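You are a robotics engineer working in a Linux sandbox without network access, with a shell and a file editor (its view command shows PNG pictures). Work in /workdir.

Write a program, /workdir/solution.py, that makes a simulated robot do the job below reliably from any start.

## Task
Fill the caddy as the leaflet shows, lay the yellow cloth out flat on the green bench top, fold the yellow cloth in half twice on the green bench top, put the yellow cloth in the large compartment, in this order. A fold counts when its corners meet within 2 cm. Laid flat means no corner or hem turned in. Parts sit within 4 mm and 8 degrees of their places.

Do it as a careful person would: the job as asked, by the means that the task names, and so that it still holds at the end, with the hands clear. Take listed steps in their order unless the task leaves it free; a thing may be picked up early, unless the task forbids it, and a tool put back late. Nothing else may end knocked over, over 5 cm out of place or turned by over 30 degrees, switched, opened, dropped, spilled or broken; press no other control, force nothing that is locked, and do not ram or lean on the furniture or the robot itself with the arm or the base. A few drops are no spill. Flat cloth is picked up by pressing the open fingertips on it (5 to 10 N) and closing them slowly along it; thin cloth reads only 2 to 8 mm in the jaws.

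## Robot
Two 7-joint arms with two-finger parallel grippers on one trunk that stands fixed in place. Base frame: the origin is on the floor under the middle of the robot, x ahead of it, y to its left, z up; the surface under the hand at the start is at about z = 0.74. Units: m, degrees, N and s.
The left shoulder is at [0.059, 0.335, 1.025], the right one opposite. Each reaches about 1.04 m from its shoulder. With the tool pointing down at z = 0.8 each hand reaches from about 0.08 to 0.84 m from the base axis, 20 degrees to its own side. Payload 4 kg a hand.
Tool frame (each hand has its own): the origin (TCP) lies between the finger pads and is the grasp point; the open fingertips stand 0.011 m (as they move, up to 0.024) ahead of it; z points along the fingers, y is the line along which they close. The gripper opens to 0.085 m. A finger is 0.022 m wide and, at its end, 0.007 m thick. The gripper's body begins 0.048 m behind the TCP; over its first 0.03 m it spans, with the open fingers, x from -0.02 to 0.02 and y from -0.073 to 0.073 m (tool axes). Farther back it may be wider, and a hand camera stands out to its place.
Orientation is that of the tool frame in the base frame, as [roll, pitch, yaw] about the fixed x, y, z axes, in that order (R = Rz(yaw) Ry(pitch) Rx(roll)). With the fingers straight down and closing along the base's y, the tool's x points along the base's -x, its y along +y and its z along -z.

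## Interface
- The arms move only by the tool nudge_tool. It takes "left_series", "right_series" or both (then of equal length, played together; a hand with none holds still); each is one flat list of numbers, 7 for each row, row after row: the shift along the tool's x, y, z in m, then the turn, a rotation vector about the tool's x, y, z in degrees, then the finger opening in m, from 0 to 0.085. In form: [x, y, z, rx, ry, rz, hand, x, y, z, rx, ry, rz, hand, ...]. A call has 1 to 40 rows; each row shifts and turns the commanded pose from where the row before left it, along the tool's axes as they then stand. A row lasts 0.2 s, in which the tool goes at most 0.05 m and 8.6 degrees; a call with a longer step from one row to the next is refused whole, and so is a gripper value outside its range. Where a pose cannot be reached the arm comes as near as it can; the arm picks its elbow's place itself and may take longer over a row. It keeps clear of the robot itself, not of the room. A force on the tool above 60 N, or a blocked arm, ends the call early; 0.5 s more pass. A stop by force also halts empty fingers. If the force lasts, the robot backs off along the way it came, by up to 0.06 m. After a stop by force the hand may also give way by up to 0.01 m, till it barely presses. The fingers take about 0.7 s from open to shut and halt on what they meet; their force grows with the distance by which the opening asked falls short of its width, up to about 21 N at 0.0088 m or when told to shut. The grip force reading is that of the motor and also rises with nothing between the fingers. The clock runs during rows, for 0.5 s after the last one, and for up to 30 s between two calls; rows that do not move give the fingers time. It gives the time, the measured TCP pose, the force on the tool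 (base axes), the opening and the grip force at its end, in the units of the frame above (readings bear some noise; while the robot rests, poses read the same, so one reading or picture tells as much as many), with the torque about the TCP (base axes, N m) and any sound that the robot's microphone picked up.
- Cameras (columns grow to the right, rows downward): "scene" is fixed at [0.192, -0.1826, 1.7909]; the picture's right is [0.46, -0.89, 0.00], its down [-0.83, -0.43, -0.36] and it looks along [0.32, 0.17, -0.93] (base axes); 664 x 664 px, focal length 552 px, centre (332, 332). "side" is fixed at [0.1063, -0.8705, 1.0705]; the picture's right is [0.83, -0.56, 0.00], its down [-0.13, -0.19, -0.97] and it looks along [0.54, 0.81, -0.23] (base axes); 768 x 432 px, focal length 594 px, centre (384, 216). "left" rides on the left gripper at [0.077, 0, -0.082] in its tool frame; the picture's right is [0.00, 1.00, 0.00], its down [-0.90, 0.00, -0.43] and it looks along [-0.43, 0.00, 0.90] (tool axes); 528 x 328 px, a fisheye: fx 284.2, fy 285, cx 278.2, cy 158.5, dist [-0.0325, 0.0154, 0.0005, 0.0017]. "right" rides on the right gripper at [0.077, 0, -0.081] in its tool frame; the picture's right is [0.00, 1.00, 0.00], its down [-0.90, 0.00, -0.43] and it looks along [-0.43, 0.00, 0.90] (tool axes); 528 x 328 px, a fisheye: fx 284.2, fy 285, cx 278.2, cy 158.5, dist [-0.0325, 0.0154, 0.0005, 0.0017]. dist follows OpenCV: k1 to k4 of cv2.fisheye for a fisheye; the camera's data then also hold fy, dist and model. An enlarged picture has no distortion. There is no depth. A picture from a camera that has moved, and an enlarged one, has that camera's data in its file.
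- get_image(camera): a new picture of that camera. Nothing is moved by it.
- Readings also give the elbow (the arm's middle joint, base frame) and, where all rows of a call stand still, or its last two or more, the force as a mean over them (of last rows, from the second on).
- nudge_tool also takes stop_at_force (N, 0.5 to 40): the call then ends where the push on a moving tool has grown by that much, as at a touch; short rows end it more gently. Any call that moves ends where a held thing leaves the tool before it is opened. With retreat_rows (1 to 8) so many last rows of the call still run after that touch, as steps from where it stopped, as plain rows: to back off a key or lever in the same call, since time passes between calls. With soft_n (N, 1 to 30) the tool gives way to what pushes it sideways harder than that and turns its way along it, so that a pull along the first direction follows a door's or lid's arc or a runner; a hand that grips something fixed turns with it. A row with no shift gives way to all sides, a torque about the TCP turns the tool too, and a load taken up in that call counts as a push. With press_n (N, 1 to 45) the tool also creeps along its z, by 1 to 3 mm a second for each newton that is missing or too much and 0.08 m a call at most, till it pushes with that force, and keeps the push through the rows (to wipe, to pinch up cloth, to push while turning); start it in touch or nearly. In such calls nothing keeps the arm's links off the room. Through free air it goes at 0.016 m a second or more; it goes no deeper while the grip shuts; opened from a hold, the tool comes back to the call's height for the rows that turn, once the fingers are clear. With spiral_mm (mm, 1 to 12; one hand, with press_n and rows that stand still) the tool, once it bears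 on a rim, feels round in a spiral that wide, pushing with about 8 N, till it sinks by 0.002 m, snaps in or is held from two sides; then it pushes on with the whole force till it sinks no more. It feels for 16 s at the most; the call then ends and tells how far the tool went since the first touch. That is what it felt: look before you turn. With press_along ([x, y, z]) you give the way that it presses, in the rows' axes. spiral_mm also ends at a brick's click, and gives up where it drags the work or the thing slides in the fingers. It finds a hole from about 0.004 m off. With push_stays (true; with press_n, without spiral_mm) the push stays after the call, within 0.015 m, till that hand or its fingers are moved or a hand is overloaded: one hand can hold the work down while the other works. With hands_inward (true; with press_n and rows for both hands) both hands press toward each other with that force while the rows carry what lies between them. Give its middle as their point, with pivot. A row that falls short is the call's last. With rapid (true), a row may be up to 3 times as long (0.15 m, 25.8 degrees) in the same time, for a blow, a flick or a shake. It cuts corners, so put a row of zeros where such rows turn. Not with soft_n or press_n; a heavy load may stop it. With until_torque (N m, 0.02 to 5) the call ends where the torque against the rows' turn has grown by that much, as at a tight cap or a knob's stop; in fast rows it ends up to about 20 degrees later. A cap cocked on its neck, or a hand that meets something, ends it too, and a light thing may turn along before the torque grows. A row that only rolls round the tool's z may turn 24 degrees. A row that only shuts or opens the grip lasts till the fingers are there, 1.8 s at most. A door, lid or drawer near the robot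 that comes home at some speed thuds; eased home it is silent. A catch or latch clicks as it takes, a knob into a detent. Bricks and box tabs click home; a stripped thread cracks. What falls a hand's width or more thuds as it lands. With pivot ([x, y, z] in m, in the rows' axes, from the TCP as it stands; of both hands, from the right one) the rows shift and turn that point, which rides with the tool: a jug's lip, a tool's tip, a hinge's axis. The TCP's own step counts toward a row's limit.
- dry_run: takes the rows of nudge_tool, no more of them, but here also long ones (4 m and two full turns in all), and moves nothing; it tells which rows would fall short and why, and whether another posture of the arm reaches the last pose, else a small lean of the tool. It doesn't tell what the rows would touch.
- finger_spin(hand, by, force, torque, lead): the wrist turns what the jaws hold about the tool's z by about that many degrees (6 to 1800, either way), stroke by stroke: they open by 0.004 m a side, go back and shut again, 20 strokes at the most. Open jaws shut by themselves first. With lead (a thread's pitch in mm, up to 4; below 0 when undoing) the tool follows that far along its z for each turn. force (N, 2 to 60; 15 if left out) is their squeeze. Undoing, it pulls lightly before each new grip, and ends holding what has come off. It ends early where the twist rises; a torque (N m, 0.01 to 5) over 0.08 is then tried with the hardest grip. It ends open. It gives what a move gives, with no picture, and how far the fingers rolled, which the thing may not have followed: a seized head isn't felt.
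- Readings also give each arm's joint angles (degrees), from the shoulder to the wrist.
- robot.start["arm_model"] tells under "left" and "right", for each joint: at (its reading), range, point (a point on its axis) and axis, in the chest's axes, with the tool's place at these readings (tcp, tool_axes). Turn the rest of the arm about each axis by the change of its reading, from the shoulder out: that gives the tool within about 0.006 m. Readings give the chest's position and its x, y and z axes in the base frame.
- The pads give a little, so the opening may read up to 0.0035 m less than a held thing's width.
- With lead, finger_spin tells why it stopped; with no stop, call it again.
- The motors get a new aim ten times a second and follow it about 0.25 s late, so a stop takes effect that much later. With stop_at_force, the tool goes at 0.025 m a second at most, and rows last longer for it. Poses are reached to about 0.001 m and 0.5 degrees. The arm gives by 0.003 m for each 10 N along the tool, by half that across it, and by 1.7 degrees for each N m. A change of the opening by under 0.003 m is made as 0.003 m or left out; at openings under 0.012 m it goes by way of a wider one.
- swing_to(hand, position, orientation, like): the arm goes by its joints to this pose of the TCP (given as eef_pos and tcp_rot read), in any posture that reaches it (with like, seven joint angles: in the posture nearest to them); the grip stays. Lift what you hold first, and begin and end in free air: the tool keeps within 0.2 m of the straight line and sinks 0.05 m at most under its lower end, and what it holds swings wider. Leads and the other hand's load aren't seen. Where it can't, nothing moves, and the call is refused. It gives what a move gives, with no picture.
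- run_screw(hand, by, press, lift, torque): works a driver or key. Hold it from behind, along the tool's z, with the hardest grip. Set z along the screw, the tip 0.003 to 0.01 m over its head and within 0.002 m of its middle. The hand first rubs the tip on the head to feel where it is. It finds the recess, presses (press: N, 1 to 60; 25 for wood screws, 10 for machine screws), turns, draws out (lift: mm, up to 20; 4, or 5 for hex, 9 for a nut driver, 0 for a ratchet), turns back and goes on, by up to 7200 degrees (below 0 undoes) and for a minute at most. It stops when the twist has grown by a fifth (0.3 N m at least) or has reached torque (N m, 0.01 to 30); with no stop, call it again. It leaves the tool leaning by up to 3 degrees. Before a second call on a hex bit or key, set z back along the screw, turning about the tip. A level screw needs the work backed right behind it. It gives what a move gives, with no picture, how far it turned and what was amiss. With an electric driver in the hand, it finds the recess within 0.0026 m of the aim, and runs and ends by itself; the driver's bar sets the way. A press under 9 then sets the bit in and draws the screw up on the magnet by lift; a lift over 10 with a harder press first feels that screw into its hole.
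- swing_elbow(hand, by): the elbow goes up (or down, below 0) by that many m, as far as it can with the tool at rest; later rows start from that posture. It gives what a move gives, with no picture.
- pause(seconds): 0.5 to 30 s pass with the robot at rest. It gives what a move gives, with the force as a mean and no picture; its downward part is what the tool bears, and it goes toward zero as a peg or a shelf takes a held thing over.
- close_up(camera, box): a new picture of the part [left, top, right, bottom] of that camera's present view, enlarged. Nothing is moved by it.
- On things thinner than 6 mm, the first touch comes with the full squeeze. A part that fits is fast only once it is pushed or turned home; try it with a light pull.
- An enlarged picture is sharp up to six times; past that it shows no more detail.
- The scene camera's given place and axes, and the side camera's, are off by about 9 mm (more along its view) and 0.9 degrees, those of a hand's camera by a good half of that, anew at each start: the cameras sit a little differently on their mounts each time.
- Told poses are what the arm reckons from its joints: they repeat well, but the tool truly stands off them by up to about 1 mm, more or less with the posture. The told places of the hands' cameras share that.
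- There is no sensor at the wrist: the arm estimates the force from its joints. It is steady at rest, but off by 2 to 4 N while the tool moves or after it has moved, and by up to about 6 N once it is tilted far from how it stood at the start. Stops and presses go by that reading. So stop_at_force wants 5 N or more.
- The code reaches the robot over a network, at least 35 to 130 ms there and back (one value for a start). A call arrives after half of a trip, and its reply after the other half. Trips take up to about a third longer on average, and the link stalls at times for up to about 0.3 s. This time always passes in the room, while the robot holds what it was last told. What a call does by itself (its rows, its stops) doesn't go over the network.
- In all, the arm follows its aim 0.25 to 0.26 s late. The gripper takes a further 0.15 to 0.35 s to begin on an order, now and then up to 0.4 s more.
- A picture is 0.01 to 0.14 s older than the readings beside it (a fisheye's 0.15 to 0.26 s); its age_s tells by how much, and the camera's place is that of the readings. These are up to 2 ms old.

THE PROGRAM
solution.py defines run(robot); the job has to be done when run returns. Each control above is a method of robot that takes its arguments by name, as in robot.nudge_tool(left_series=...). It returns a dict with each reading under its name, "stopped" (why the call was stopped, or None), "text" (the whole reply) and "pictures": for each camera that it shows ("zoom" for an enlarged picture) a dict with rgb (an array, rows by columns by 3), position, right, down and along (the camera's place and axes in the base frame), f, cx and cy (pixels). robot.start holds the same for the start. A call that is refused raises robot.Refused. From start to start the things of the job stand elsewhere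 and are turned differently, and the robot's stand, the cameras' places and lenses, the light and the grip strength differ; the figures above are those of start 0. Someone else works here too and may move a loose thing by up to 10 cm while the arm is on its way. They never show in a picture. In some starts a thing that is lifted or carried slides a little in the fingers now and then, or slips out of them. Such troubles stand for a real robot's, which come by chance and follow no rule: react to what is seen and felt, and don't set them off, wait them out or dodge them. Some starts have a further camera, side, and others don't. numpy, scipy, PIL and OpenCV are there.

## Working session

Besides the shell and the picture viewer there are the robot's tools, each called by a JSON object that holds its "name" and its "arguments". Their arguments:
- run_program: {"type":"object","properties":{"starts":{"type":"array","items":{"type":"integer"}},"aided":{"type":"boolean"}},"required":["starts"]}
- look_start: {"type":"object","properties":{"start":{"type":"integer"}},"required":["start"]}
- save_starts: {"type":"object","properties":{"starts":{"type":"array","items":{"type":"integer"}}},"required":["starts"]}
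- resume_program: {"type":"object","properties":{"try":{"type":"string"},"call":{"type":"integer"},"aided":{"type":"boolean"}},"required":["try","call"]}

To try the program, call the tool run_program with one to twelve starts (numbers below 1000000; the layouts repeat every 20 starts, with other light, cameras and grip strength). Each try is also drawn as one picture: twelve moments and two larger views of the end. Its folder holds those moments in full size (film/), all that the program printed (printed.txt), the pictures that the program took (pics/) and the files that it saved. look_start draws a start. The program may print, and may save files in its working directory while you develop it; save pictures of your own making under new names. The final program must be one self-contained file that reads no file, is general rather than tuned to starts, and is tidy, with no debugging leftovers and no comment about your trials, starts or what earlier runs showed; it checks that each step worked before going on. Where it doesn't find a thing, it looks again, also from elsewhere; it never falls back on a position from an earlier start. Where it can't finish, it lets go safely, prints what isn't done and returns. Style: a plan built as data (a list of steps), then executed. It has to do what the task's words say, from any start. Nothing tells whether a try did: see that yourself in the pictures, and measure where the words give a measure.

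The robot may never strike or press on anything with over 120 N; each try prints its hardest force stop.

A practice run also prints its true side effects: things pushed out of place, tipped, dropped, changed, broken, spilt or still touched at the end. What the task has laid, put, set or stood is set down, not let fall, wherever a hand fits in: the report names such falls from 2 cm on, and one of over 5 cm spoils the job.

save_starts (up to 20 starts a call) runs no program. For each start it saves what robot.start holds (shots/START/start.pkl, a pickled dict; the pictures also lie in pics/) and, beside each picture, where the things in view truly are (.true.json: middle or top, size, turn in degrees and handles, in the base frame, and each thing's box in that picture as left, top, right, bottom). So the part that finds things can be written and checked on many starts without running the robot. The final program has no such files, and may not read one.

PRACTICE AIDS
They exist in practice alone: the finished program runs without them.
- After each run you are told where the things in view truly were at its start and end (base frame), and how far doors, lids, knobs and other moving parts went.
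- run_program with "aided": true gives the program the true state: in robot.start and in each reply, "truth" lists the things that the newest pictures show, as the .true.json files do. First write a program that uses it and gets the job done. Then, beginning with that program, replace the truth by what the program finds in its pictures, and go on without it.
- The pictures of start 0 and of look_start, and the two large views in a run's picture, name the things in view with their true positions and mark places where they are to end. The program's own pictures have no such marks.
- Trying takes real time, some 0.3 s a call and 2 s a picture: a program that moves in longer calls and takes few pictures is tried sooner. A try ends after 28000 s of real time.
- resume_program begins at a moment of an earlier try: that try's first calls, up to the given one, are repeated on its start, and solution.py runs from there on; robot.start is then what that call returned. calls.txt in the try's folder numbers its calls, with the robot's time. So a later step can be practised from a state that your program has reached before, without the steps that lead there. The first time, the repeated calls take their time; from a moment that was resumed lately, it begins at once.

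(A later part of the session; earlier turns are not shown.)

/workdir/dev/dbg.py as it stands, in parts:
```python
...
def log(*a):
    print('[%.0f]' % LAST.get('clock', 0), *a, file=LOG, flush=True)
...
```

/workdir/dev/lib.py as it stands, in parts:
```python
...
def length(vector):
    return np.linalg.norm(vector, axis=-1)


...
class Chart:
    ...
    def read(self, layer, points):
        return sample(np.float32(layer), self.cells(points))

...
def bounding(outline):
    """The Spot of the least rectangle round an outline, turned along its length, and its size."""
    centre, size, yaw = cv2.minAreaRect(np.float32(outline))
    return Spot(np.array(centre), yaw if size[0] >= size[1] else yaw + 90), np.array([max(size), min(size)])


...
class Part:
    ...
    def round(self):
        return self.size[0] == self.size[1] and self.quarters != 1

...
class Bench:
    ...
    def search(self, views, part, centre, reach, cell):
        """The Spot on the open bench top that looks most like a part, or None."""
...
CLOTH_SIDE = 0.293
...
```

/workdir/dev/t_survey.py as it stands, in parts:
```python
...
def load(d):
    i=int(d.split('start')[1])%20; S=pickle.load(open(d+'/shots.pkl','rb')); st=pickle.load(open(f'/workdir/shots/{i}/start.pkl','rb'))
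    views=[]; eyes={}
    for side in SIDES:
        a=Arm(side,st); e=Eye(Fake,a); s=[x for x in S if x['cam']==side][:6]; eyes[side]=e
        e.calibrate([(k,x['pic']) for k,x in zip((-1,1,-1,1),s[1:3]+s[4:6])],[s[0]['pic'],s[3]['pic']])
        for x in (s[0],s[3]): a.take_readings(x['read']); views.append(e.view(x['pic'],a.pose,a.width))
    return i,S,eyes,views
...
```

```bash
cd /workdir/dev; grep -n -B14 -A6 "self.hand = np" src_bak_0120/80_cloth.py; grep -n "slant" src_bak_*/80_cloth.py; sed -n 1,200p src/10_motion.py
```

```text
390-        spot, spine = sheet.spot, toward(sheet.spot.yaw + 90)
391-        spine *= np.sign(spine @ self.closed) * (sheet.size[1] / 2 - 0.025)
392-        for trail in sorted((toward(spot.yaw + turn) for turn in (0, 180)), key=lambda way: -way[1]):
393-            move = self.planner.move((Nip.at_crease(spot.xy, trail, 0.044, 0.003, 0),), 0.0, self.combing_lanes)
394-            if move is not None:
395-                log('fold 2')
396-                hold = move.holds[0]
397-                ridge = replace(hold, nip=Nip.at_crease(spot.xy + spine, trail, 0.084, 0.003, 7))
398-                self.come_over([ridge], ridge.nip.span)
399-                move = self.planner.confirm(move)
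400-                self.raise_ridge(ridge)
401-                self.rig.go(hold.arm, hold.on_bench(0.06, hold.nip.span), opening=hold.nip.span, still=2)
402-                self.rig.robot.get_image(camera=hold.arm.side)
403-                self.transfer(move)
404:                self.hand = np.sign(cross2(trail, self.closed))
405-                self.closed = toward(move.lane.yaw + 135 * self.hand)
406-                self.expect(4)
407-                return
408-        raise Spoilt("the hand cannot reach its middle")
409-
410-    # ---- stowing
src_bak_0010/80_cloth.py:430:        nip = Nip(tip + 0.03 * inward, inward, slant=9 * self.hand, span=0.041, wad=(0.0009, 0.012), press=9)
src_bak_0120/80_cloth.py:434:        nip = Nip(tip + 0.03 * inward, inward, slant=9 * self.hand, span=0.041, wad=(0.0009, 0.012), press=9)
src_bak_0300/80_cloth.py:468:        nip = Nip(tip + 0.03 * inward, inward, slant=9 * self.hand, span=0.041, wad=(0.0025, 0.012), press=9)
"""Fill a shoe care caddy, then spread, fold and stow its cloth, with two arms."""
import itertools
from dataclasses import dataclass, field, replace
from functools import cached_property
from typing import Callable

import cv2
import numpy as np
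from scipy import ndimage
from scipy.optimize import least_squares, minimize
from scipy.spatial import cKDTree
from scipy.spatial.transform import Rotation

SIDES = ("left", "right")
UP = np.array([0.0, 0.0, 1.0])
BENCH = 0.74
WIDE_OPEN = 0.085


class Trouble(Exception):
    """A step cannot go on as planned."""


class Mishap(Exception):
    """Something went amiss that a fresh look and another go can mend."""


# ---------------------------------------------------------------- geometry

def unit(vector):
    vector = np.asarray(vector, float)
    return vector / (np.linalg.norm(vector, axis=-1, keepdims=True) + 1e-12)


def length(vector):
    return np.linalg.norm(vector, axis=-1)


def wrap(angle, period=360.0):
    return (angle + period / 2) % period - period / 2


def bearing(vector):
    return float(np.degrees(np.arctan2(vector[1], vector[0])))


def toward(angle):
    return np.array([np.cos(np.radians(angle)), np.sin(np.radians(angle))])


def across(vector):
    """The vector turned a quarter turn to the left."""
    vector = np.asarray(vector)
    return np.stack([-vector[..., 1], vector[..., 0]], -1)


def cross2(a, b):
    return a[..., 0] * b[..., 1] - a[..., 1] * b[..., 0]


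def at_height(points, z):
    points = np.asarray(points, float)[..., :2]
    return np.concatenate([points, np.broadcast_to(z, points.shape[:-1])[..., None]], -1)


def spin(angle):
    c, s = toward(angle)
    return np.array([[c, -s, 0.0], [s, c, 0.0], [0.0, 0.0, 1.0]])


def turn_matrix(rotvec):
    return cv2.Rodrigues(np.asarray(rotvec, float))[0]


def turn_vector(matrix):
    return Rotation.from_matrix(matrix).as_rotvec()


def block(xs, ys, zs):
    """The corners of a box."""
    return np.array(list(itertools.product(xs, ys, zs)))


@dataclass(frozen=True)
class Spot:
    """A place and a turn on the level."""
    xy: np.ndarray
    yaw: float = 0.0

    def place(self, points):
        points = np.asarray(points, float)
        size = points.shape[-1]
        return points @ spin(self.yaw)[:size, :size].T + at_height(self.xy, 0.0)[:size]

    def local(self, points):
        return (np.asarray(points)[..., :2] - self.xy) @ spin(self.yaw)[:2, :2]

    def gap(self, points, size):
        """How far points lie outside a rectangle of this size that stands here."""
        over = np.abs(self.local(points)) - np.asarray(size[:2]) / 2
        return length(np.maximum(over, 0.0)) + np.minimum(over.max(-1), 0.0)


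FINGERS_DOWN = np.diag([-1.0, 1.0, -1.0])


@dataclass(frozen=True)
class Pose:
    """A tool pose: the hand's camera looks along `heading`; `lean` tips the tool about the base's x and y."""
    pos: np.ndarray
    heading: float = 0.0
    lean: np.ndarray = field(default_factory=lambda: np.zeros(2))

    @property
    def axes(self):
        return turn_matrix(np.radians([*self.lean, 0.0])) @ spin(self.heading) @ FINGERS_DOWN

    @staticmethod
    def from_axes(pos, axes):
        pivot = np.cross(-UP, axes[:, 2])
        lean = unit(pivot) * np.arctan2(length(pivot), -axes[2, 2])
        upright = turn_matrix(-lean) @ axes
        return Pose(np.array(pos, float), bearing(-upright[:, 0]), np.degrees(lean[:2]))

    def shifted(self, shift):
        return replace(self, pos=self.pos + shift)

    def at(self, z):
        return replace(self, pos=at_height(self.pos, z))

    def blend(self, other, share):
        return Pose(self.pos + share * (other.pos - self.pos),
                    self.heading + share * (other.heading - self.heading),
                    self.lean + share * (other.lean - self.lean))


def lean_toward(direction, angle):
    """The lean that swings the fingertips toward a level direction."""
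    return -across(unit(np.asarray(direction)[:2])) * angle


def fingertip(opening):
    """How far the fingertips stand ahead of the TCP."""
    return np.sqrt(0.0605 ** 2 - (opening / 2 - 0.0052) ** 2) - 0.0367


# Balls (x, y, z, radius in the tool frame) that stand for the fingers, the gripper, its camera and the wrist.
HAND_BALLS = np.array([(0, 0.025, 0, 0.025), (0, -0.025, 0, 0.025), (0, 0.04, -0.05, 0.035), (0, -0.04, -0.05, 0.035),
                       (0, 0, -0.11, 0.05), (0.077, 0, -0.095, 0.035), (0, 0, -0.22, 0.09)])


def with_tips_at(point, heading, lean=np.zeros(2), opening=0.0):
    """The pose that has the point midway between the fingertips."""
    pose = Pose(np.asarray(point, float), heading, lean)
    return pose.shifted(-fingertip(opening) * pose.axes[:, 2])


# ---------------------------------------------------------------- arms

class Arm:
    """One arm's kinematics, its commanded pose and its latest readings."""

    ELBOW_CHOICES = (-30, -10, -50, 10, -70, 30)

    def __init__(self, side, start):
        self.side = side
        self.sign = 1.0 if side == "left" else -1.0
        model = start["arm_model"][side]
        chest, origin = np.array(start["chest axes"]).T, np.array(start["chest position"])
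        self.reference = np.radians(model["at"])
        self.limits = np.radians(model["range"])
        self.points = np.array(model["point"]) @ chest.T + origin
        self.pivots = unit(np.array(model["axis"]) @ chest.T)
        self.tcp = chest @ model["tcp"] + origin
        self.tool = Rotation.from_matrix(chest @ np.array(model["tool_axes"]).T).as_matrix()
        tip, self.straight_axes, joints, _ = self.forward(np.zeros(7))
        self.shoulder = at_height(joints[0], joints[1][2])
        self.links = np.diff([joints[1][2], joints[3][2], joints[5][2], tip[2]])
        self.room = lambda pose: 1.0
        self.take_readings(start)
        self.aim = self.pose
        self.opening = min(self.width, WIDE_OPEN)

    def take_readings(self, reply):
        axes = Rotation.from_euler("xyz", reply[f"{self.side}_tcp_rot"], degrees=True).as_matrix()
        self.pose = Pose.from_axes(reply[f"{self.side}_eef_pos"], axes)
        self.joints = np.radians(reply[f"{self.side}_joint angles"])
        self.width = reply[f"{self.side}_grip_width"]
        self.force = np.array(reply.get(f"{self.side}_mean force", reply[f"{self.side}_contact_force"]))

    def forward(self, joints):
        turn, shift, points, pivots = np.eye(3), np.zeros(3), [], []
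        for angle, point, pivot in zip(joints - self.reference, self.points, self.pivots):
            points.append(turn @ point + shift)
            pivots.append(turn @ pivot)
            step = turn_matrix(pivot * angle)
            shift = shift + turn @ (point - step @ point)
            turn = turn @ step
        return turn @ self.tcp + shift, turn @ self.tool, np.array(points), np.array(pivots)
```

```bash
cd /workdir/dev; sed -n 250,266p ../runs/145_start154/calls.txt | cut -c1-220; grep -n -A3 -B3 "wipe" ../runs/145_start154/log.txt | head -30; cat ../runs/146_start154/log.txt | head -20; sed -n 200,470p src/10_motion.py
```

```text
250 568.2 s nudge_tool
251 572.4 s nudge_tool
252 572.5 s get_image
253 572.6 s close_up
254 576.8 s nudge_tool
255 582.0 s nudge_tool
256 583.0 s nudge_tool
257 588.2 s nudge_tool
258 589.1 s nudge_tool
259 593.7 s nudge_tool
260 597.3 s nudge_tool
261 599.1 s nudge_tool
262 599.1 s get_image
263 599.3 s close_up
264 609.5 s nudge_tool
265 614.9 s nudge_tool
266 614.9 s get_image
94-[558]   laid [0.0015, 0.0023] [-1. -1.  6.] [-0. -1.  3.]
95-[572] SEE 5 cover 0.98 size [300. 296.] lacks [29, 16, 4, 1]  | open 0.95 top 0.761 d 284 259 259 263 398 354
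96-[572]   lacks [(29, 'R'), (16, 'R')]
97:[572] wipe [('left', 0, [0.44, 0.19]), ('right', 0, [0.644, 0.023])]
98-[599] SEE 6 cover 1.00 size [298. 297.] lacks [5, 4, 3, 0]  | open 0.97 top 0.761 d 286 277 278 284 398 398
99-[599]   lacks []
100-[599] STEP fold the cloth in half 263
--
174-[924]   laid [0.0019, 0.0027] [-1. -0.  2.] [-1.  1.  1.]
175-[937] SEE 15 cover 0.98 size [296. 296.] lacks [16, 14, 9, 5]  | open 0.96 top 0.757 d 279 253 264 288 388 378
176-[937]   lacks [(16, 'R'), (14, 'R')]
177:[937] wipe [('left', 20, [0.649, 0.222]), ('right', 0, [0.616, 0.031])]
178-[968] SEE 16 cover 1.00 size [299. 296.] lacks [6, 6, 1, 0]  | open 0.98 top 0.755 d 287 281 280 287 410 392
179-[968]   lacks []
180-[968] STEP fold the cloth in half 393
[638] SEE 0 cover 1.00 size [297. 296.] lacks [6, 3, 1, 1]  | open 0.97 top 0.761 d 286 277 278 284 398 398
[638] before [[6, -1, 12], [6, -3, 15], [11, 2, 21], [10, 2, 18]] d [286, 277, 278, 284] top 21
[652] 0 {'D': 0.042, 'ops': (0, 0.052, 0.044)} [[7, -3, 9], [6, -3, 15], [10, 3, 21], [11, 1, 18]] d [284, 277, 279, 283] top 21
[680] 1 {'D': 0.042, 'ops': (0, 0.056, 0.038, 0.056)} [[5, -28, 9], [-9, -4, 60], [14, 25, 21], [32, -1, 18]] d [284, 272, 279, 286] top 60
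[699] 2 {'D': 0.042, 'ops': (0, 0.056, 0.038, 0.056)} [[-347, -181, -732], [11, 630, -739], [953, 421, -724], [598, -623, -739]] d [77, 253, 127, 221] top -699
[718] 3 {'D': 0.042, 'ops': (0, 0.052, 0.044)} [[-347, -181, -732], [11, 630, -739], [953, 421, -724], [598, -623, -739]] d [77, 253, 127, 221] top -699
[789] Traceback (most recent call last):
  File "solution.py", line 2817, in run
    try: f(robot)
         ~^^^^^^^
  File "solution.py", line 2861, in run
    F.see()
    ~~~~~^^
  File "solution.py", line 2202, in see
    raise Trouble("the cloth is not in sight")
<run_path>.Trouble: the cloth is not in sight


    def settle(self, joints, pose):
        """The nearest joint angles that give the pose, or None."""
        goal = pose.axes
        for _ in range(12):
            tip, axes, points, pivots = self.forward(joints)
            error = np.concatenate([pose.pos - tip, 0.3 * cv2.Rodrigues(goal @ axes.T)[0].ravel()])
            if length(error) < 3e-4:
                return joints
            jacobian = np.vstack([np.cross(pivots, tip - points).T, 0.3 * pivots.T])
            step = jacobian.T @ np.linalg.solve(jacobian @ jacobian.T + 1e-5 * np.eye(6), error)
            joints = joints + step * min(1.0, 0.4 / np.abs(step).max())
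        return None

    def margin(self, joints):
        """Degrees left to the nearest joint limit."""
        return float(np.degrees(np.minimum(joints - self.limits[:, 0], self.limits[:, 1] - joints).min()))

    def posture_with(self, pose, elbow):
        """Joint angles for a pose with the third joint at about `elbow` degrees, or None."""
        upper, fore, hand = self.links
        reach = pose.pos - hand * pose.axes[:, 2] - self.shoulder
        bend = (reach @ reach - upper ** 2 - fore ** 2) / (2 * upper * fore)
        if abs(bend) > 0.995:
            return None
        q3, q4 = np.radians(elbow), np.arccos(bend)
        out, aside, along = fore * np.sin(q4) * np.cos(q3), fore * np.sin(q4) * np.sin(q3), upper + fore * bend
        if abs(reach[2]) > np.hypot(out, along):
            return None
        q2 = np.arccos(reach[2] / np.hypot(out, along)) - np.arctan2(out, along)
        ahead = out * np.cos(q2) + along * np.sin(q2)
        q1 = np.arctan2(aside, ahead) - self.sign * np.arctan2(reach[1], reach[0])
        joints = np.array([q1, q2, q3, q4, 0.0, 0.0, 0.0])
        wrist = self.straight_axes @ self.forward(joints)[1].T @ pose.axes @ self.straight_axes.T
        joints[4:] = (self.sign * np.arctan2(wrist[1, 2], wrist[0, 2]), np.arccos(np.clip(wrist[2, 2], -1, 1)),
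                      self.sign * np.arctan2(wrist[2, 1], -wrist[2, 0]))
        return self.settle(joints, pose)

    def posture(self, pose, margin=8.0):
        """Comfortable joint angles for a pose that is clear of the room, or None."""
        if self.room(pose) < 0.004:
            return None
        for elbow in self.ELBOW_CHOICES:
            joints = self.posture_with(pose, elbow)
            if joints is not None and self.margin(joints) >= margin:
                return joints
        return None

    def follow(self, joints, poses, margin=3.0):
        """The joint angles after running through the poses, or None where a joint runs out."""
        for pose in poses:
            joints = self.settle(joints, pose)
            if joints is None or self.margin(joints) < margin:
                return None
        return joints

    def wind(self, joints, start, goal, short=False):
        """The goal with its heading unwrapped for a straight move from start, and the joints there."""
        least = wrap(goal.heading - start.heading)
        for change in (least,) if short else (least, least - np.copysign(360.0, least)):
            end = replace(goal, heading=start.heading + change)
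            count = 1 + int(max(length(end.pos - start.pos) / 0.08, abs(change) / 30,
                                length(end.lean - start.lean) / 20))
            poses = [start.blend(end, (k + 1) / count) for k in range(count)]
            reached = self.follow(joints, poses, min(3.0, self.margin(joints)))
            if reached is not None and min(map(self.room, poses)) > min(0.0, self.room(start) - 0.002):
                return end, reached
        return None, None

    def run_through(self, route):
        """The joint angles after going along these straight legs from where the arm is, or None."""
        pose, joints = self.aim, self.joints
        for goal in route:
            pose, joints = self.wind(joints, pose, goal)
            if pose is None:
                return None
        return joints

    def can_run(self, route):
        return self.run_through(route) is not None

    def arrival(self, goal, height, otherwise):
        """The joint angles with which the arm would get to a goal by one of its routes."""
        return next((joints for route in self.routes(goal, height) if (joints := self.run_through(route)) is not None),
                    otherwise)

    @property
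    def strained(self):
        """Whether the elbow or the wrist has wandered far from its comfortable posture."""
        return abs(np.degrees(self.joints[2]) - self.ELBOW_CHOICES[0]) > 38 or abs(np.degrees(self.joints[4])) > 100

    def spare_reach(self, wrists):
        """How far places of the wrist lie within its reach."""
        distance = length(wrists - self.shoulder)
        return np.minimum(self.links[:2].sum() - distance, distance - 0.29)

    def around(self, azimuth, radius, z):
        return at_height(self.shoulder[:2] + radius * toward(azimuth), z)

    def raised(self, pose, height):
        """The pose at this height or more, drawn toward the middle of the arm's range as far as its reach needs."""
        pose = pose.at(max(pose.pos[2], height))
        middle = Pose(self.around(bearing(pose.pos - self.shoulder), 0.5, pose.pos[2]), pose.heading)
        options = (pose.blend(middle, share) for share in (0.0, 0.1, 0.2, 0.4, 0.7))
        return next((option for option in options if self.posture(option) is not None), middle)

    def routes(self, goal, height):
        """Ways to a goal that cross over at this height or more, the plainest first."""
        start = self.aim
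        up, over = self.raised(start, height), self.raised(goal, height)
        yield [up, over, goal]
        azimuth = np.mean([bearing(pose.pos - self.shoulder) for pose in (start, goal)])
        middle = self.around(azimuth, 0.5, max(height, min(up.pos[2], over.pos[2])))
        for heading in (start.heading, goal.heading, self.sign * 140):
            yield [up, Pose(middle, heading), over, goal]
        for share in (0.5, 0.0):
            yield [replace(up, lean=up.lean * share), Pose(middle, self.sign * 140), over, goal]


def eased(count):
    """Shares of a move after each of its rows, starting and ending gently."""
    ramp = np.arange(1, count + 1)
    speed = np.minimum(np.minimum(ramp, ramp[::-1]) / 2.5, 1.0)
    return np.cumsum(speed) / speed.sum()


def rows_needed(start, goal, speed):
    steps = max(length(goal.pos - start.pos) / (0.2 * speed),
                (abs(goal.heading - start.heading) + length(goal.lean - start.lean)) / 8.0)
    return next(n for n in itertools.count(max(1, int(steps))) if np.diff(eased(n), prepend=0).max() * steps <= 1)


def as_rows(start, track):
    """The rows of a series that lead from a pose through [(pose, opening), ...]."""
    rows = []
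    for pose, opening in track:
        axes = start.axes
        rows += [*(axes.T @ (pose.pos - start.pos)), *np.degrees(turn_vector(axes.T @ pose.axes)),
                 min(max(opening, 0.0), WIDE_OPEN)]
        start = pose
    return [round(float(value), 6) for value in rows]


def let_slip(stopped):
    """Whether a move was stopped because something left the fingers."""
    return bool(stopped) and "left the tool" in stopped


class Rig:
    """The robot's controls, in base-frame poses."""

    def __init__(self, robot):
        self.robot = robot
        self.arms = {side: Arm(side, robot.start) for side in SIDES}
        self.left, self.right = self.arms["left"], self.arms["right"]

    def other(self, arm):
        return self.right if arm is self.left else self.left

    def call(self, control, **arguments):
        try:
            reply = getattr(self.robot, control)(**arguments)
        except self.robot.Refused as refusal:
            for arm in self.arms.values():
                arm.aim = arm.pose
            raise Mishap(f"a move was refused ({refusal})") from refusal
        for arm in self.arms.values():
            arm.take_readings(reply)
        return reply

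    def rest(self, seconds=0.5):
        self.call("pause", seconds=seconds)

    def play(self, tracks, **options):
        """Runs {arm: [(pose, opening), ...]} row by row; returns why it stopped, or None."""
        total = len(next(iter(tracks.values())))
        size = int(np.ceil(total / np.ceil(total / 40)))
        for first in range(0, total, size):
            series = {}
            for arm, track in tracks.items():
                series[f"{arm.side}_series"] = as_rows(arm.aim, track[first:first + size])
                arm.aim, arm.opening = track[first:first + size][-1]
            stopped = self.call("nudge_tool", **series, **options)["stopped"]
            for arm in tracks:
                off = np.degrees(length(turn_vector(arm.aim.axes.T @ arm.pose.axes)))
                if stopped or "press_n" in options or length(arm.aim.pos - arm.pose.pos) > 0.008 or off > 3:
                    arm.aim = arm.pose
            if stopped:
                return stopped
        return None

    def gets_through(self, keys):
        """Whether the robot itself sees nothing against running the hands through [{arm: pose}, ...]."""
        series = {f"{arm.side}_series": as_rows(arm.aim, [(poses[arm], 0.0) for poses in keys]) for arm in keys[0]}
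        try:
            log('  dry',t:=self.robot.dry_run(**series)["text"]); return "fall short" not in t
            return "fall short" not in self.robot.dry_run(**series)["text"]
        except self.robot.Refused:
            log('  dry refused')
            return True

    def move(self, routes, speed=0.2, openings=None, still=0, short=False, **options):
        """Moves {arm: [poses]} along straight legs, the arms in step; returns why it stopped, or None.

        Unless `short`, a hand turns the long way round where its wrist needs that.
        """
        openings = {arm: (openings or {}).get(arm, arm.opening) for arm in routes}
        tracks = {arm: [] for arm in routes}
        last = {arm: (arm.aim, arm.joints) for arm in routes}
        for goals in zip(*routes.values()):
            legs = {}
            for arm, goal in zip(routes, goals):
                start, joints = last[arm]
                last[arm] = arm.wind(joints, start, goal, short)
                if last[arm][0] is None:
                    log('  unreachable?',arm.side,goal.pos,round(goal.heading),goal.lean.round())
                    last[arm] = replace(goal, heading=start.heading + wrap(goal.heading - start.heading)), joints
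                legs[arm] = (start, last[arm][0])
            count = max(rows_needed(start, goal, speed) for start, goal in legs.values())
            for arm, (start, goal) in legs.items():
                tracks[arm] += [(start.blend(goal, share), openings[arm]) for share in eased(count)]
        for track in tracks.values():
            track += track[-1:] * still
        return self.play(tracks, **options)

    def go(self, arm, *poses, opening=None, **options):
        return self.move({arm: poses}, openings=None if opening is None else {arm: opening}, **options)

    def grip(self, openings, rows=1):
        """Changes the openings {arm: opening} in so many rows, with the tools at rest."""
        self.play({arm: [(arm.aim, value) for value in np.linspace(arm.opening, opening, rows + 1)[1:]]
                   for arm, opening in openings.items()})

    def feel(self, arm, goal, expected):
        """Moves toward a goal till the tool touches; a touch above the height expected is felt for once more."""
        for _ in range(2):
            touched = self.go(arm, goal, speed=0.03, stop_at_force=7)
            if not touched or arm.pose.pos[2] < expected + 0.002:
                break
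        return bool(touched)

    def bear_down(self, arm, poses, newtons):
        """Runs through poses, one a row, while pressing straight down."""
        down = [float(value) for value in -arm.aim.axes[2]]
        self.play({arm: [(pose, arm.opening) for pose in poses]}, press_n=newtons, press_along=down)

    def swing(self, arm, pose, joints):
        """Goes by the joints to a pose, in the posture given."""
        angles = Rotation.from_matrix(pose.axes).as_euler("xyz", degrees=True)
        reply = self.call("swing_to", hand=arm.side, position=[float(v) for v in pose.pos],
                          orientation=[float(v) for v in angles], like=[float(v) for v in np.degrees(joints)])
        arm.aim = arm.pose if reply["stopped"] or length(arm.pose.pos - pose.pos) > 0.008 else pose
        return reply["stopped"]

    def travel(self, arm, goal, height, **options):
        """Rises to a height, crosses over and comes down to the goal."""
        route = next(filter(arm.can_run, arm.routes(goal, height)), None)
        if route is None:
            raise Mishap(f"the {arm.side} arm finds no way to {np.round(goal.pos, 3)}")
        return self.go(arm, *route, **options)

    def trim(self, arm, goal):
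        """Takes out what the measured pose is off from the goal."""
        for _ in range(3):
            shift, turn = goal.pos - arm.pose.pos, goal.axes @ arm.pose.axes.T
            if length(shift) < 4e-4 and length(turn_vector(turn)) < np.radians(0.15):
                break
            aim = Pose.from_axes(arm.aim.pos + 0.8 * shift, turn_matrix(0.8 * turn_vector(turn)) @ arm.aim.axes)
            self.play({arm: [(aim, arm.opening)] * 2})
```

```bash
cd /workdir/dev; cat > t_curl.py <<'E'
import pickle,sys,glob,re,numpy as np
from lib import *
rows=[]
for d in sorted(sum((glob.glob('/workdir/runs/'+a) for a in ('145*','135*','125*','120*')),[])):
    try: S,M=pickle.load(open(d+'/sheets.pkl','rb'))
    except Exception: continue
    L=open(d+'/log.txt').read().splitlines(); acts={}; last=None
    for l in L:
        m=re.search(r'SEE (\d+)',l)
        if m: last=int(m[1])
        m=re.match(r'\[\d+\] (wipe|pair|toss|fetch|fold 1)',l)
        if m: acts[last]=m[1]
    for i,a in acts.items():
        if a!='fold 1' or i+1>=len(S) or not S[i]['truth'] or not S[i+1]['truth']: continue
        c=np.array(S[i]['truth']['own_corners']); e=np.array(S[i+1]['truth']['own_corners'])
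        if length(e-c).max()<0.02: continue
        wiped=[0]*4; k=i-1
        while k>=0 and acts.get(k)=='wipe':
            for m in M:
                if S[k]['n']<=m[0]<S[k+1]['n']:
                    for p,v in m[1]:
                        j=np.argmin(length(c[:,:2]-(p-0.07*v)))
                        if length(c[j,:2]-(p-0.07*v))<0.04: wiped[j]+=1
            k-=1
        pinched=[0]*4
        if k>=0:
            c0=np.array(S[k]['truth']['own_corners'])
            for m in M:
                if S[k]['n']<=m[0]<S[k+1]['n']:
                    for p,v in m[1]:
                        j=np.argmin(length(c0[:,:2]-(p-0.034*v)))
                        if length(c0[j,:2]-(p-0.034*v))<0.02: pinched[j]=1
        # reach of each tip from the middle
        mid=bounding(S[i]['line'])[0].xy
        inn=np.int32(1000*(CLOTH_SIDE/np.sqrt(2)-length(c[:,:2]-mid)))
        part=[min((j for j in range(4) if j!=k),key=lambda j:length(e[j]-e[k])) for k in range(4)]
        mid2=bounding(S[i+1]['line'])[0].xy
        inn2=np.int32(1000*(CLOTH_SIDE*np.hypot(.5,.25)-length(e[:,:2]-mid2)))
        print(d[14:],i,' | '.join('%s%s z%2d in%2d > z%2d in%2d'%('P' if pinched[j] else '-','W'*wiped[j] or '-',round((c[j,2]-.74)*1000),inn[j],round((e[j,2]-.74)*1000),inn2[j]) for j in range(4)),'xy',[int(1000*length((e[j]-e[part[j]])[:2])) for j in range(4)])
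        rows+=[(j%2,pinched[j],wiped[j]>0,(c[j,2]-.74)*1000,inn[j]) for j in range(4)]
R=np.array(rows,float)
for key in itertools.product((0,1),repeat=3):
    r=R[(R[:,:3]==key).all(1)]
    if len(r): print('odd,pinched,wiped',key,len(r),'z',np.percentile(r[:,3],(10,50,90)).round(),'in',np.percentile(r[:,4],(10,50,90)).round())
E
python3 t_curl.py | tail -75
```

```text
120_start112 5 PW z 1 in 1 > z 2 in 1 | PW z15 in 7 > z 1 in-1 | -- z 1 in 0 > z 8 in 0 | -- z 3 in 0 > z 6 in 0 xy [4, 2, 2, 4]
120_start112 13 PW z15 in 7 > z18 in 7 | -W z 1 in 0 > z10 in 7 | -- z 1 in 1 > z 1 in 3 | PW z14 in 5 > z16 in 6 xy [1, 1, 7, 7]
120_start113 5 P- z14 in 6 > z11 in 1 | PW z 1 in 5 > z 6 in 2 | -- z13 in 3 > z 1 in 0 | -- z18 in 8 > z 1 in 3 xy [3, 4, 4, 3]
120_start114 11 P- z 1 in 3 > z12 in 2 | -W z 1 in 0 > z11 in 2 | -- z 8 in 1 > z 1 in 2 | PW z 7 in 3 > z11 in 5 xy [3, 3, 2, 2]
120_start115 7 P- z 1 in 1 > z 7 in 0 | -W z 1 in 1 > z 5 in 1 | -- z 6 in 4 > z 1 in 2 | PW z14 in 9 > z15 in 8 xy [2, 2, 6, 6]
120_start115 18 P- z 1 in 0 > z 3 in 0 | -W z20 in 6 > z 1 in-2 | -- z 6 in 6 > z 1 in 3 | PW z 9 in 9 > z13 in10 xy [2, 2, 8, 8]
120_start117 7 P- z 6 in 2 > z 1 in 2 | -W z 9 in 2 > z 1 in 2 | -- z11 in11 > z 1 in 4 | PW z10 in 5 > z13 in 6 xy [3, 3, 3, 3]
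120_start118 13 PW z 1 in 1 > z13 in 4 | -W z 1 in 3 > z12 in15 | -- z 1 in 0 > z 1 in 0 | P- z 1 in 6 > z 2 in 5 xy [14, 14, 6, 6]
120_start120 7 P- z 2 in 2 > z 7 in 5 | -- z11 in 7 > z 1 in 3 | -- z 1 in 0 > z 2 in-2 | PW z10 in10 > z11 in10 xy [7, 7, 14, 14]
120_start120 20 P- z 1 in 4 > z 9 in 3 | -WW z 1 in 6 > z 6 in 6 | -- z 1 in 1 > z 8 in 1 | PW z11 in 9 > z13 in 9 xy [6, 6, 9, 9]
120_start122 6 PW z 2 in-2 > z 1 in27 | -W z10 in 5 > z 1 in19 | -- z 1 in 2 > z 1 in31 | PW z 8 in 5 > z 1 in23 xy [9, 9, 33, 33]
120_start122 27 P- z 8 in 4 > z 5 in-31 | PWW z15 in 9 > z15 in-20 | -- z 8 in 3 > z 9 in-27 | -W z 7 in 5 > z 7 in-24 xy [247, 255, 255, 247]
120_start123 5 P- z 1 in 4 > z 1 in 2 | -W z 1 in 1 > z 1 in 5 | -- z 7 in 0 > z 2 in-2 | PW z15 in11 > z20 in 8 xy [4, 4, 12, 12]
125_start124 4 PW z12 in 5 > z15 in 2 | -- z 1 in 2 > z 1 in 4 | -- z 1 in-1 > z 9 in 0 | PWW z 9 in 8 > z14 in 4 xy [2, 2, 5, 5]
125_start125 7 -- z 5 in-3 > z 1 in-2 | PW z 1 in 2 > z 2 in 5 | P- z11 in 4 > z15 in 3 | -W z 9 in 6 > z 1 in 4 xy [10, 10, 3, 3]
125_start125 23 P- z 1 in 5 > z 8 in 4 | PW z14 in 8 > z17 in11 | -- z 1 in 5 > z 4 in 7 | -W z 8 in 5 > z 6 in 5 xy [1, 4, 4, 1]
125_start126 7 P- z 1 in 1 > z 8 in 1 | -- z 1 in 4 > z 9 in 4 | -- z 6 in 2 > z 1 in 0 | PW z16 in10 > z21 in14 xy [6, 6, 14, 14]
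125_start126 18 P- z15 in16 > z21 in16 | PW z 8 in 1 > z12 in 1 | -- z 7 in-4 > z 1 in-2 | -W z19 in14 > z 1 in23 xy [9, 3, 3, 9]
125_start126 26 -- z17 in11 > z 1 in 4 | PW z 8 in 3 > z13 in 5 | PW z 7 in 0 > z15 in 0 | -W z16 in 7 > z 1 in-1 xy [2, 2, 4, 4]
125_start127 8 P- z15 in14 > z20 in13 | -- z 5 in 3 > z 8 in 2 | -- z 7 in 3 > z 1 in 5 | PW z14 in 3 > z18 in 6 xy [11, 11, 1, 1]
125_start127 20 -- z 2 in 3 > z 1 in 1 | PW z12 in 7 > z18 in 6 | P- z13 in 7 > z21 in11 | -W z 6 in 6 > z 7 in 4 xy [5, 5, 7, 7]
125_start129 6 -- z 4 in 3 > z 1 in 1 | PW z 9 in 3 > z11 in 3 | P- z 5 in 5 > z 9 in 1 | -- z10 in 4 > z 1 in 0 xy [7, 7, 8, 8]
125_start129 20 P- z 5 in 3 > z12 in 2 | -W z10 in 5 > z 1 in 1 | -- z 9 in 5 > z 1 in 2 | PW z15 in10 > z20 in11 xy [2, 2, 9, 9]
125_start130 6 -- z 1 in-3 > z 4 in-1 | -- z11 in11 > z 9 in 7 | P- z13 in 8 > z20 in 8 | PW z14 in 6 > z17 in 6 xy [8, 2, 2, 8]
125_start130 25 -- z13 in 7 > z 1 in 5 | -- z 8 in 4 > z 7 in 3 | P- z12 in 5 > z11 in14 | PWW z 1 in 5 > z 3 in13 xy [31, 11, 11, 31]
125_start131 14 -- z 1 in 1 > z 6 in 2 | -- z21 in10 > z24 in 8 | -- z10 in 3 > z10 in 1 | -- z17 in10 > z 1 in24 xy [12, 12, 23, 23]
125_start132 8 -- z 1 in 0 > z 8 in 1 | PW z 9 in 7 > z12 in 5 | P- z 9 in 3 > z14 in 2 | -- z 1 in 4 > z11 in 5 xy [4, 4, 3, 3]
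125_start132 27 -- z10 in 0 > z17 in 0 | -- z10 in14 > z11 in11 | P- z 5 in 3 > z 1 in 0 | PWW z 6 in 7 > z 8 in 7 xy [7, 11, 11, 7]
125_start133 4 P- z 1 in 3 > z 2 in 1 | PW z 6 in 6 > z 8 in 4 | -- z12 in 6 > z 1 in 1 | -- z 5 in 0 > z 1 in 0 xy [4, 5, 5, 4]
125_start134 19 P- z 1 in 2 > z15 in 5 | -- z 6 in 6 > z 7 in 6 | -- z 2 in 2 > z 1 in 2 | PW z 1 in 7 > z 6 in 9 xy [5, 5, 7, 7]
125_start135 10 PW z10 in 2 > z24 in 3 | -- z 5 in 4 > z 9 in 8 | -- z 1 in 1 > z 8 in 2 | PW z 7 in 9 > z10 in11 xy [5, 5, 10, 10]
135_start136 6 -- z 1 in 0 > z 7 in-2 | PW z11 in 6 > z14 in 8 | PW z14 in 8 > z17 in 6 | -- z 2 in 1 > z 1 in 0 xy [10, 10, 7, 7]
135_start136 20 P- z 5 in 6 > z11 in 3 | -- z 1 in 4 > z10 in 6 | -- z 1 in 4 > z 9 in 2 | P- z 5 in 7 > z 8 in 4 xy [5, 5, 3, 3]
135_start137 5 P- z 1 in 4 > z 3 in 2 | PW z 9 in 4 > z12 in 4 | -- z 2 in 2 > z 1 in 3 | -- z 2 in 1 > z 1 in 0 xy [2, 1, 1, 2]
135_start138 7 P- z13 in 8 > z16 in 9 | -- z 1 in10 > z 9 in 9 | -- z 1 in 4 > z 1 in 0 | PWW z19 in11 > z26 in12 xy [3, 3, 12, 12]
135_start139 10 -- z10 in 2 > z 1 in-1 | -W z14 in12 > z 1 in 6 | P- z10 in 0 > z 9 in 0 | PW z16 in 8 > z22 in12 xy [13, 6, 6, 13]
135_start139 19 -- z 3 in 3 > z 1 in 1 | -W z17 in11 > z 1 in 3 | P- z 5 in 4 > z10 in 2 | PW z 7 in 2 > z12 in 6 xy [5, 3, 3, 5]
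135_start140 13 -- z13 in 4 > z 1 in 1 | -- z 9 in 9 > z 2 in 7 | P- z 9 in 3 > z19 in 4 | P- z 3 in 7 > z 2 in 6 xy [7, 5, 5, 7]
135_start141 7 -- z 1 in 2 > z 8 in 1 | P- z 2 in 0 > z 8 in 3 | P- z 5 in 6 > z 5 in 3 | -- z17 in 7 > z 1 in 0 xy [4, 4, 3, 3]
135_start141 14 -- z 3 in 4 > z 1 in 2 | P- z14 in24 > z16 in22 | P- z 6 in 7 > z16 in 8 | -- z 1 in 5 > z12 in13 xy [21, 21, 5, 5]
135_start142 5 P- z 6 in 6 > z 8 in 2 | -W z 1 in 6 > z 2 in 1 | -- z 6 in-1 > z 1 in-1 | -- z 1 in-1 > z 4 in 0 xy [2, 4, 4, 2]
135_start142 18 -- z 9 in 3 > z 1 in 0 | -- z 1 in 6 > z 9 in 5 | P- z12 in 7 > z17 in 7 | PW z 9 in 6 > z13 in 5 xy [8, 7, 7, 8]
135_start144 7 -- z 1 in 1 > z12 in 6 | -W z 1 in 4 > z11 in 9 | P- z14 in 7 > z22 in12 | -WW z22 in 8 > z25 in 8 xy [5, 3, 3, 5]
135_start144 17 PW z15 in 6 > z21 in11 | -- z10 in 8 > z 1 in 8 | -- z 1 in 2 > z10 in 0 | P- z 2 in 0 > z 8 in 8 xy [28, 28, 10, 10]
135_start145 4 P- z 1 in 7 > z 3 in 3 | PW z14 in 8 > z17 in 6 | -- z 3 in 0 > z 1 in 1 | -- z 3 in-1 > z 1 in 0 xy [3, 5, 5, 3]
135_start145 20 -- z 1 in 4 > z 3 in12 | PW z15 in10 > z19 in 5 | P- z 6 in 2 > z 2 in 3 | -W z13 in 9 > z 1 in20 xy [7, 7, 42, 42]
135_start146 10 -- z15 in 7 > z 1 in 0 | -- z 4 in 2 > z 1 in 4 | P- z13 in 8 > z11 in 4 | PW z 8 in 3 > z16 in 6 xy [7, 1, 1, 7]
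135_start146 18 -- z 1 in 3 > z10 in 0 | -- z 1 in 4 > z 1 in 3 | PW z 2 in 1 > z 2 in 3 | P- z 6 in 8 > z10 in13 xy [13, 11, 11, 13]
135_start147 6 P- z 1 in 5 > z 3 in 5 | -W z17 in 8 > z 1 in 2 | -- z 2 in-1 > z 1 in-2 | P- z13 in 9 > z13 in 9 xy [4, 4, 12, 12]
145_start148 5 -- z 1 in-2 > z 5 in-2 | -- z 7 in 4 > z 4 in 4 | -- z15 in 2 > z 1 in-2 | -- z 2 in 0 > z 4 in-1 xy [6, 6, 2, 2]
145_start148 20 P- z11 in 8 > z14 in 6 | -- z10 in17 > z11 in15 | -- z 1 in 2 > z 3 in 0 | -- z 1 in 4 > z11 in 5 xy [2, 15, 15, 2]
145_start149 12 -- z14 in 8 > z 1 in 3 | -- z 1 in 2 > z12 in 5 | P- z 1 in 0 > z14 in 1 | PW z10 in 8 > z14 in 8 xy [6, 4, 4, 6]
145_start150 4 -W z 6 in 1 > z22 in 4 | -- z 6 in 8 > z 7 in 4 | -- z 1 in-2 > z 3 in-1 | PW z13 in 8 > z15 in10 xy [1, 1, 13, 13]
145_start150 13 -- z 1 in 0 > z 7 in 0 | -W z10 in 7 > z11 in 7 | P- z19 in20 > z24 in16 | PW z 4 in 7 > z 7 in 6 xy [5, 11, 11, 5]
145_start151 11 P- z 1 in 3 > z 1 in 3 | P- z 6 in 0 > z10 in 3 | -- z 9 in 2 > z 1 in 0 | -- z14 in21 > z 1 in22 xy [19, 5, 5, 19]
145_start152 8 -- z 4 in-1 > z 1 in-4 | -W z 3 in 5 > z 6 in 5 | PW z16 in 2 > z20 in 3 | PW z 9 in10 > z12 in 4 xy [9, 2, 2, 9]
145_start153 6 -- z 1 in 0 > z 1 in-1 | -- z 1 in 6 > z 1 in 4 | P- z 9 in 5 > z10 in 3 | PW z13 in 5 > z17 in 8 xy [10, 4, 4, 10]
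145_start153 17 P- z 9 in 3 > z11 in 0 | -W z 8 in 7 > z 5 in 4 | -- z 5 in 1 > z 3 in 1 | PW z 7 in 3 > z12 in 5 xy [5, 5, 7, 7]
145_start154 6 P- z12 in 5 > z17 in 6 | -W z15 in 6 > z 1 in 0 | -- z21 in11 > z 1 in-2 | PW z18 in10 > z25 in13 xy [10, 10, 16, 16]
145_start154 16 -- z 5 in 2 > z 1 in 0 | PW z15 in 8 > z18 in11 | PW z13 in 1 > z18 in 4 | -- z14 in13 > z 1 in39 xy [12, 12, 37, 37]
145_start155 12 -- z 6 in 2 > z 1 in 1 | -- z13 in 5 > z 1 in 3 | P- z15 in12 > z21 in 8 | PW z17 in15 > z21 in12 xy [11, 5, 5, 11]
145_start155 26 -- z12 in 5 > z 1 in 0 | PW z16 in 9 > z22 in10 | PW z14 in 5 > z21 in 8 | -W z17 in14 > z 1 in 3 xy [12, 12, 5, 5]
145_start157 3 -- z 6 in 0 > z 1 in 3 | PW z22 in13 > z23 in10 | P- z 1 in 0 > z 1 in 3 | -- z 1 in 2 > z 1 in 2 xy [8, 8, 26, 26]
145_start157 27 -- z 4 in 1 > z 4 in 1 | -W z 1 in 4 > z13 in 1 | P- z 5 in 3 > z15 in 3 | PW z18 in10 > z23 in12 xy [13, 3, 3, 13]
145_start158 19 -- z 4 in-1 > z 1 in-1 | -- z19 in19 > z 1 in18 | P- z 1 in 5 > z14 in 4 | PW z13 in 8 > z15 in 7 xy [10, 14, 14, 10]
145_start159 9 -- z 9 in 7 > z 1 in 4 | PW z 8 in 3 > z17 in 6 | P- z 1 in 3 > z15 in 7 | -- z10 in11 > z 1 in 7 xy [7, 7, 5, 5]
odd,pinched,wiped (0, 0, 0) 68 z [ 1.  4. 13.] in [-1.  2.  6.]
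odd,pinched,wiped (0, 0, 1) 1 z [6. 6. 6.] in [1. 1. 1.]
odd,pinched,wiped (0, 1, 0) 50 z [ 1.  6. 14.] in [1. 4. 8.]
odd,pinched,wiped (0, 1, 1) 13 z [ 1. 12. 15.] in [0. 2. 7.]
odd,pinched,wiped (1, 0, 0) 42 z [ 1.  5. 17.] in [ 0.  4. 13.]
odd,pinched,wiped (1, 0, 1) 29 z [ 1.  9. 17.] in [ 1.  6. 11.]
odd,pinched,wiped (1, 1, 0) 9 z [ 2.  5. 13.] in [ 0.  7. 12.]
odd,pinched,wiped (1, 1, 1) 52 z [ 6. 11. 16.] in [ 3.  7. 10.]
```

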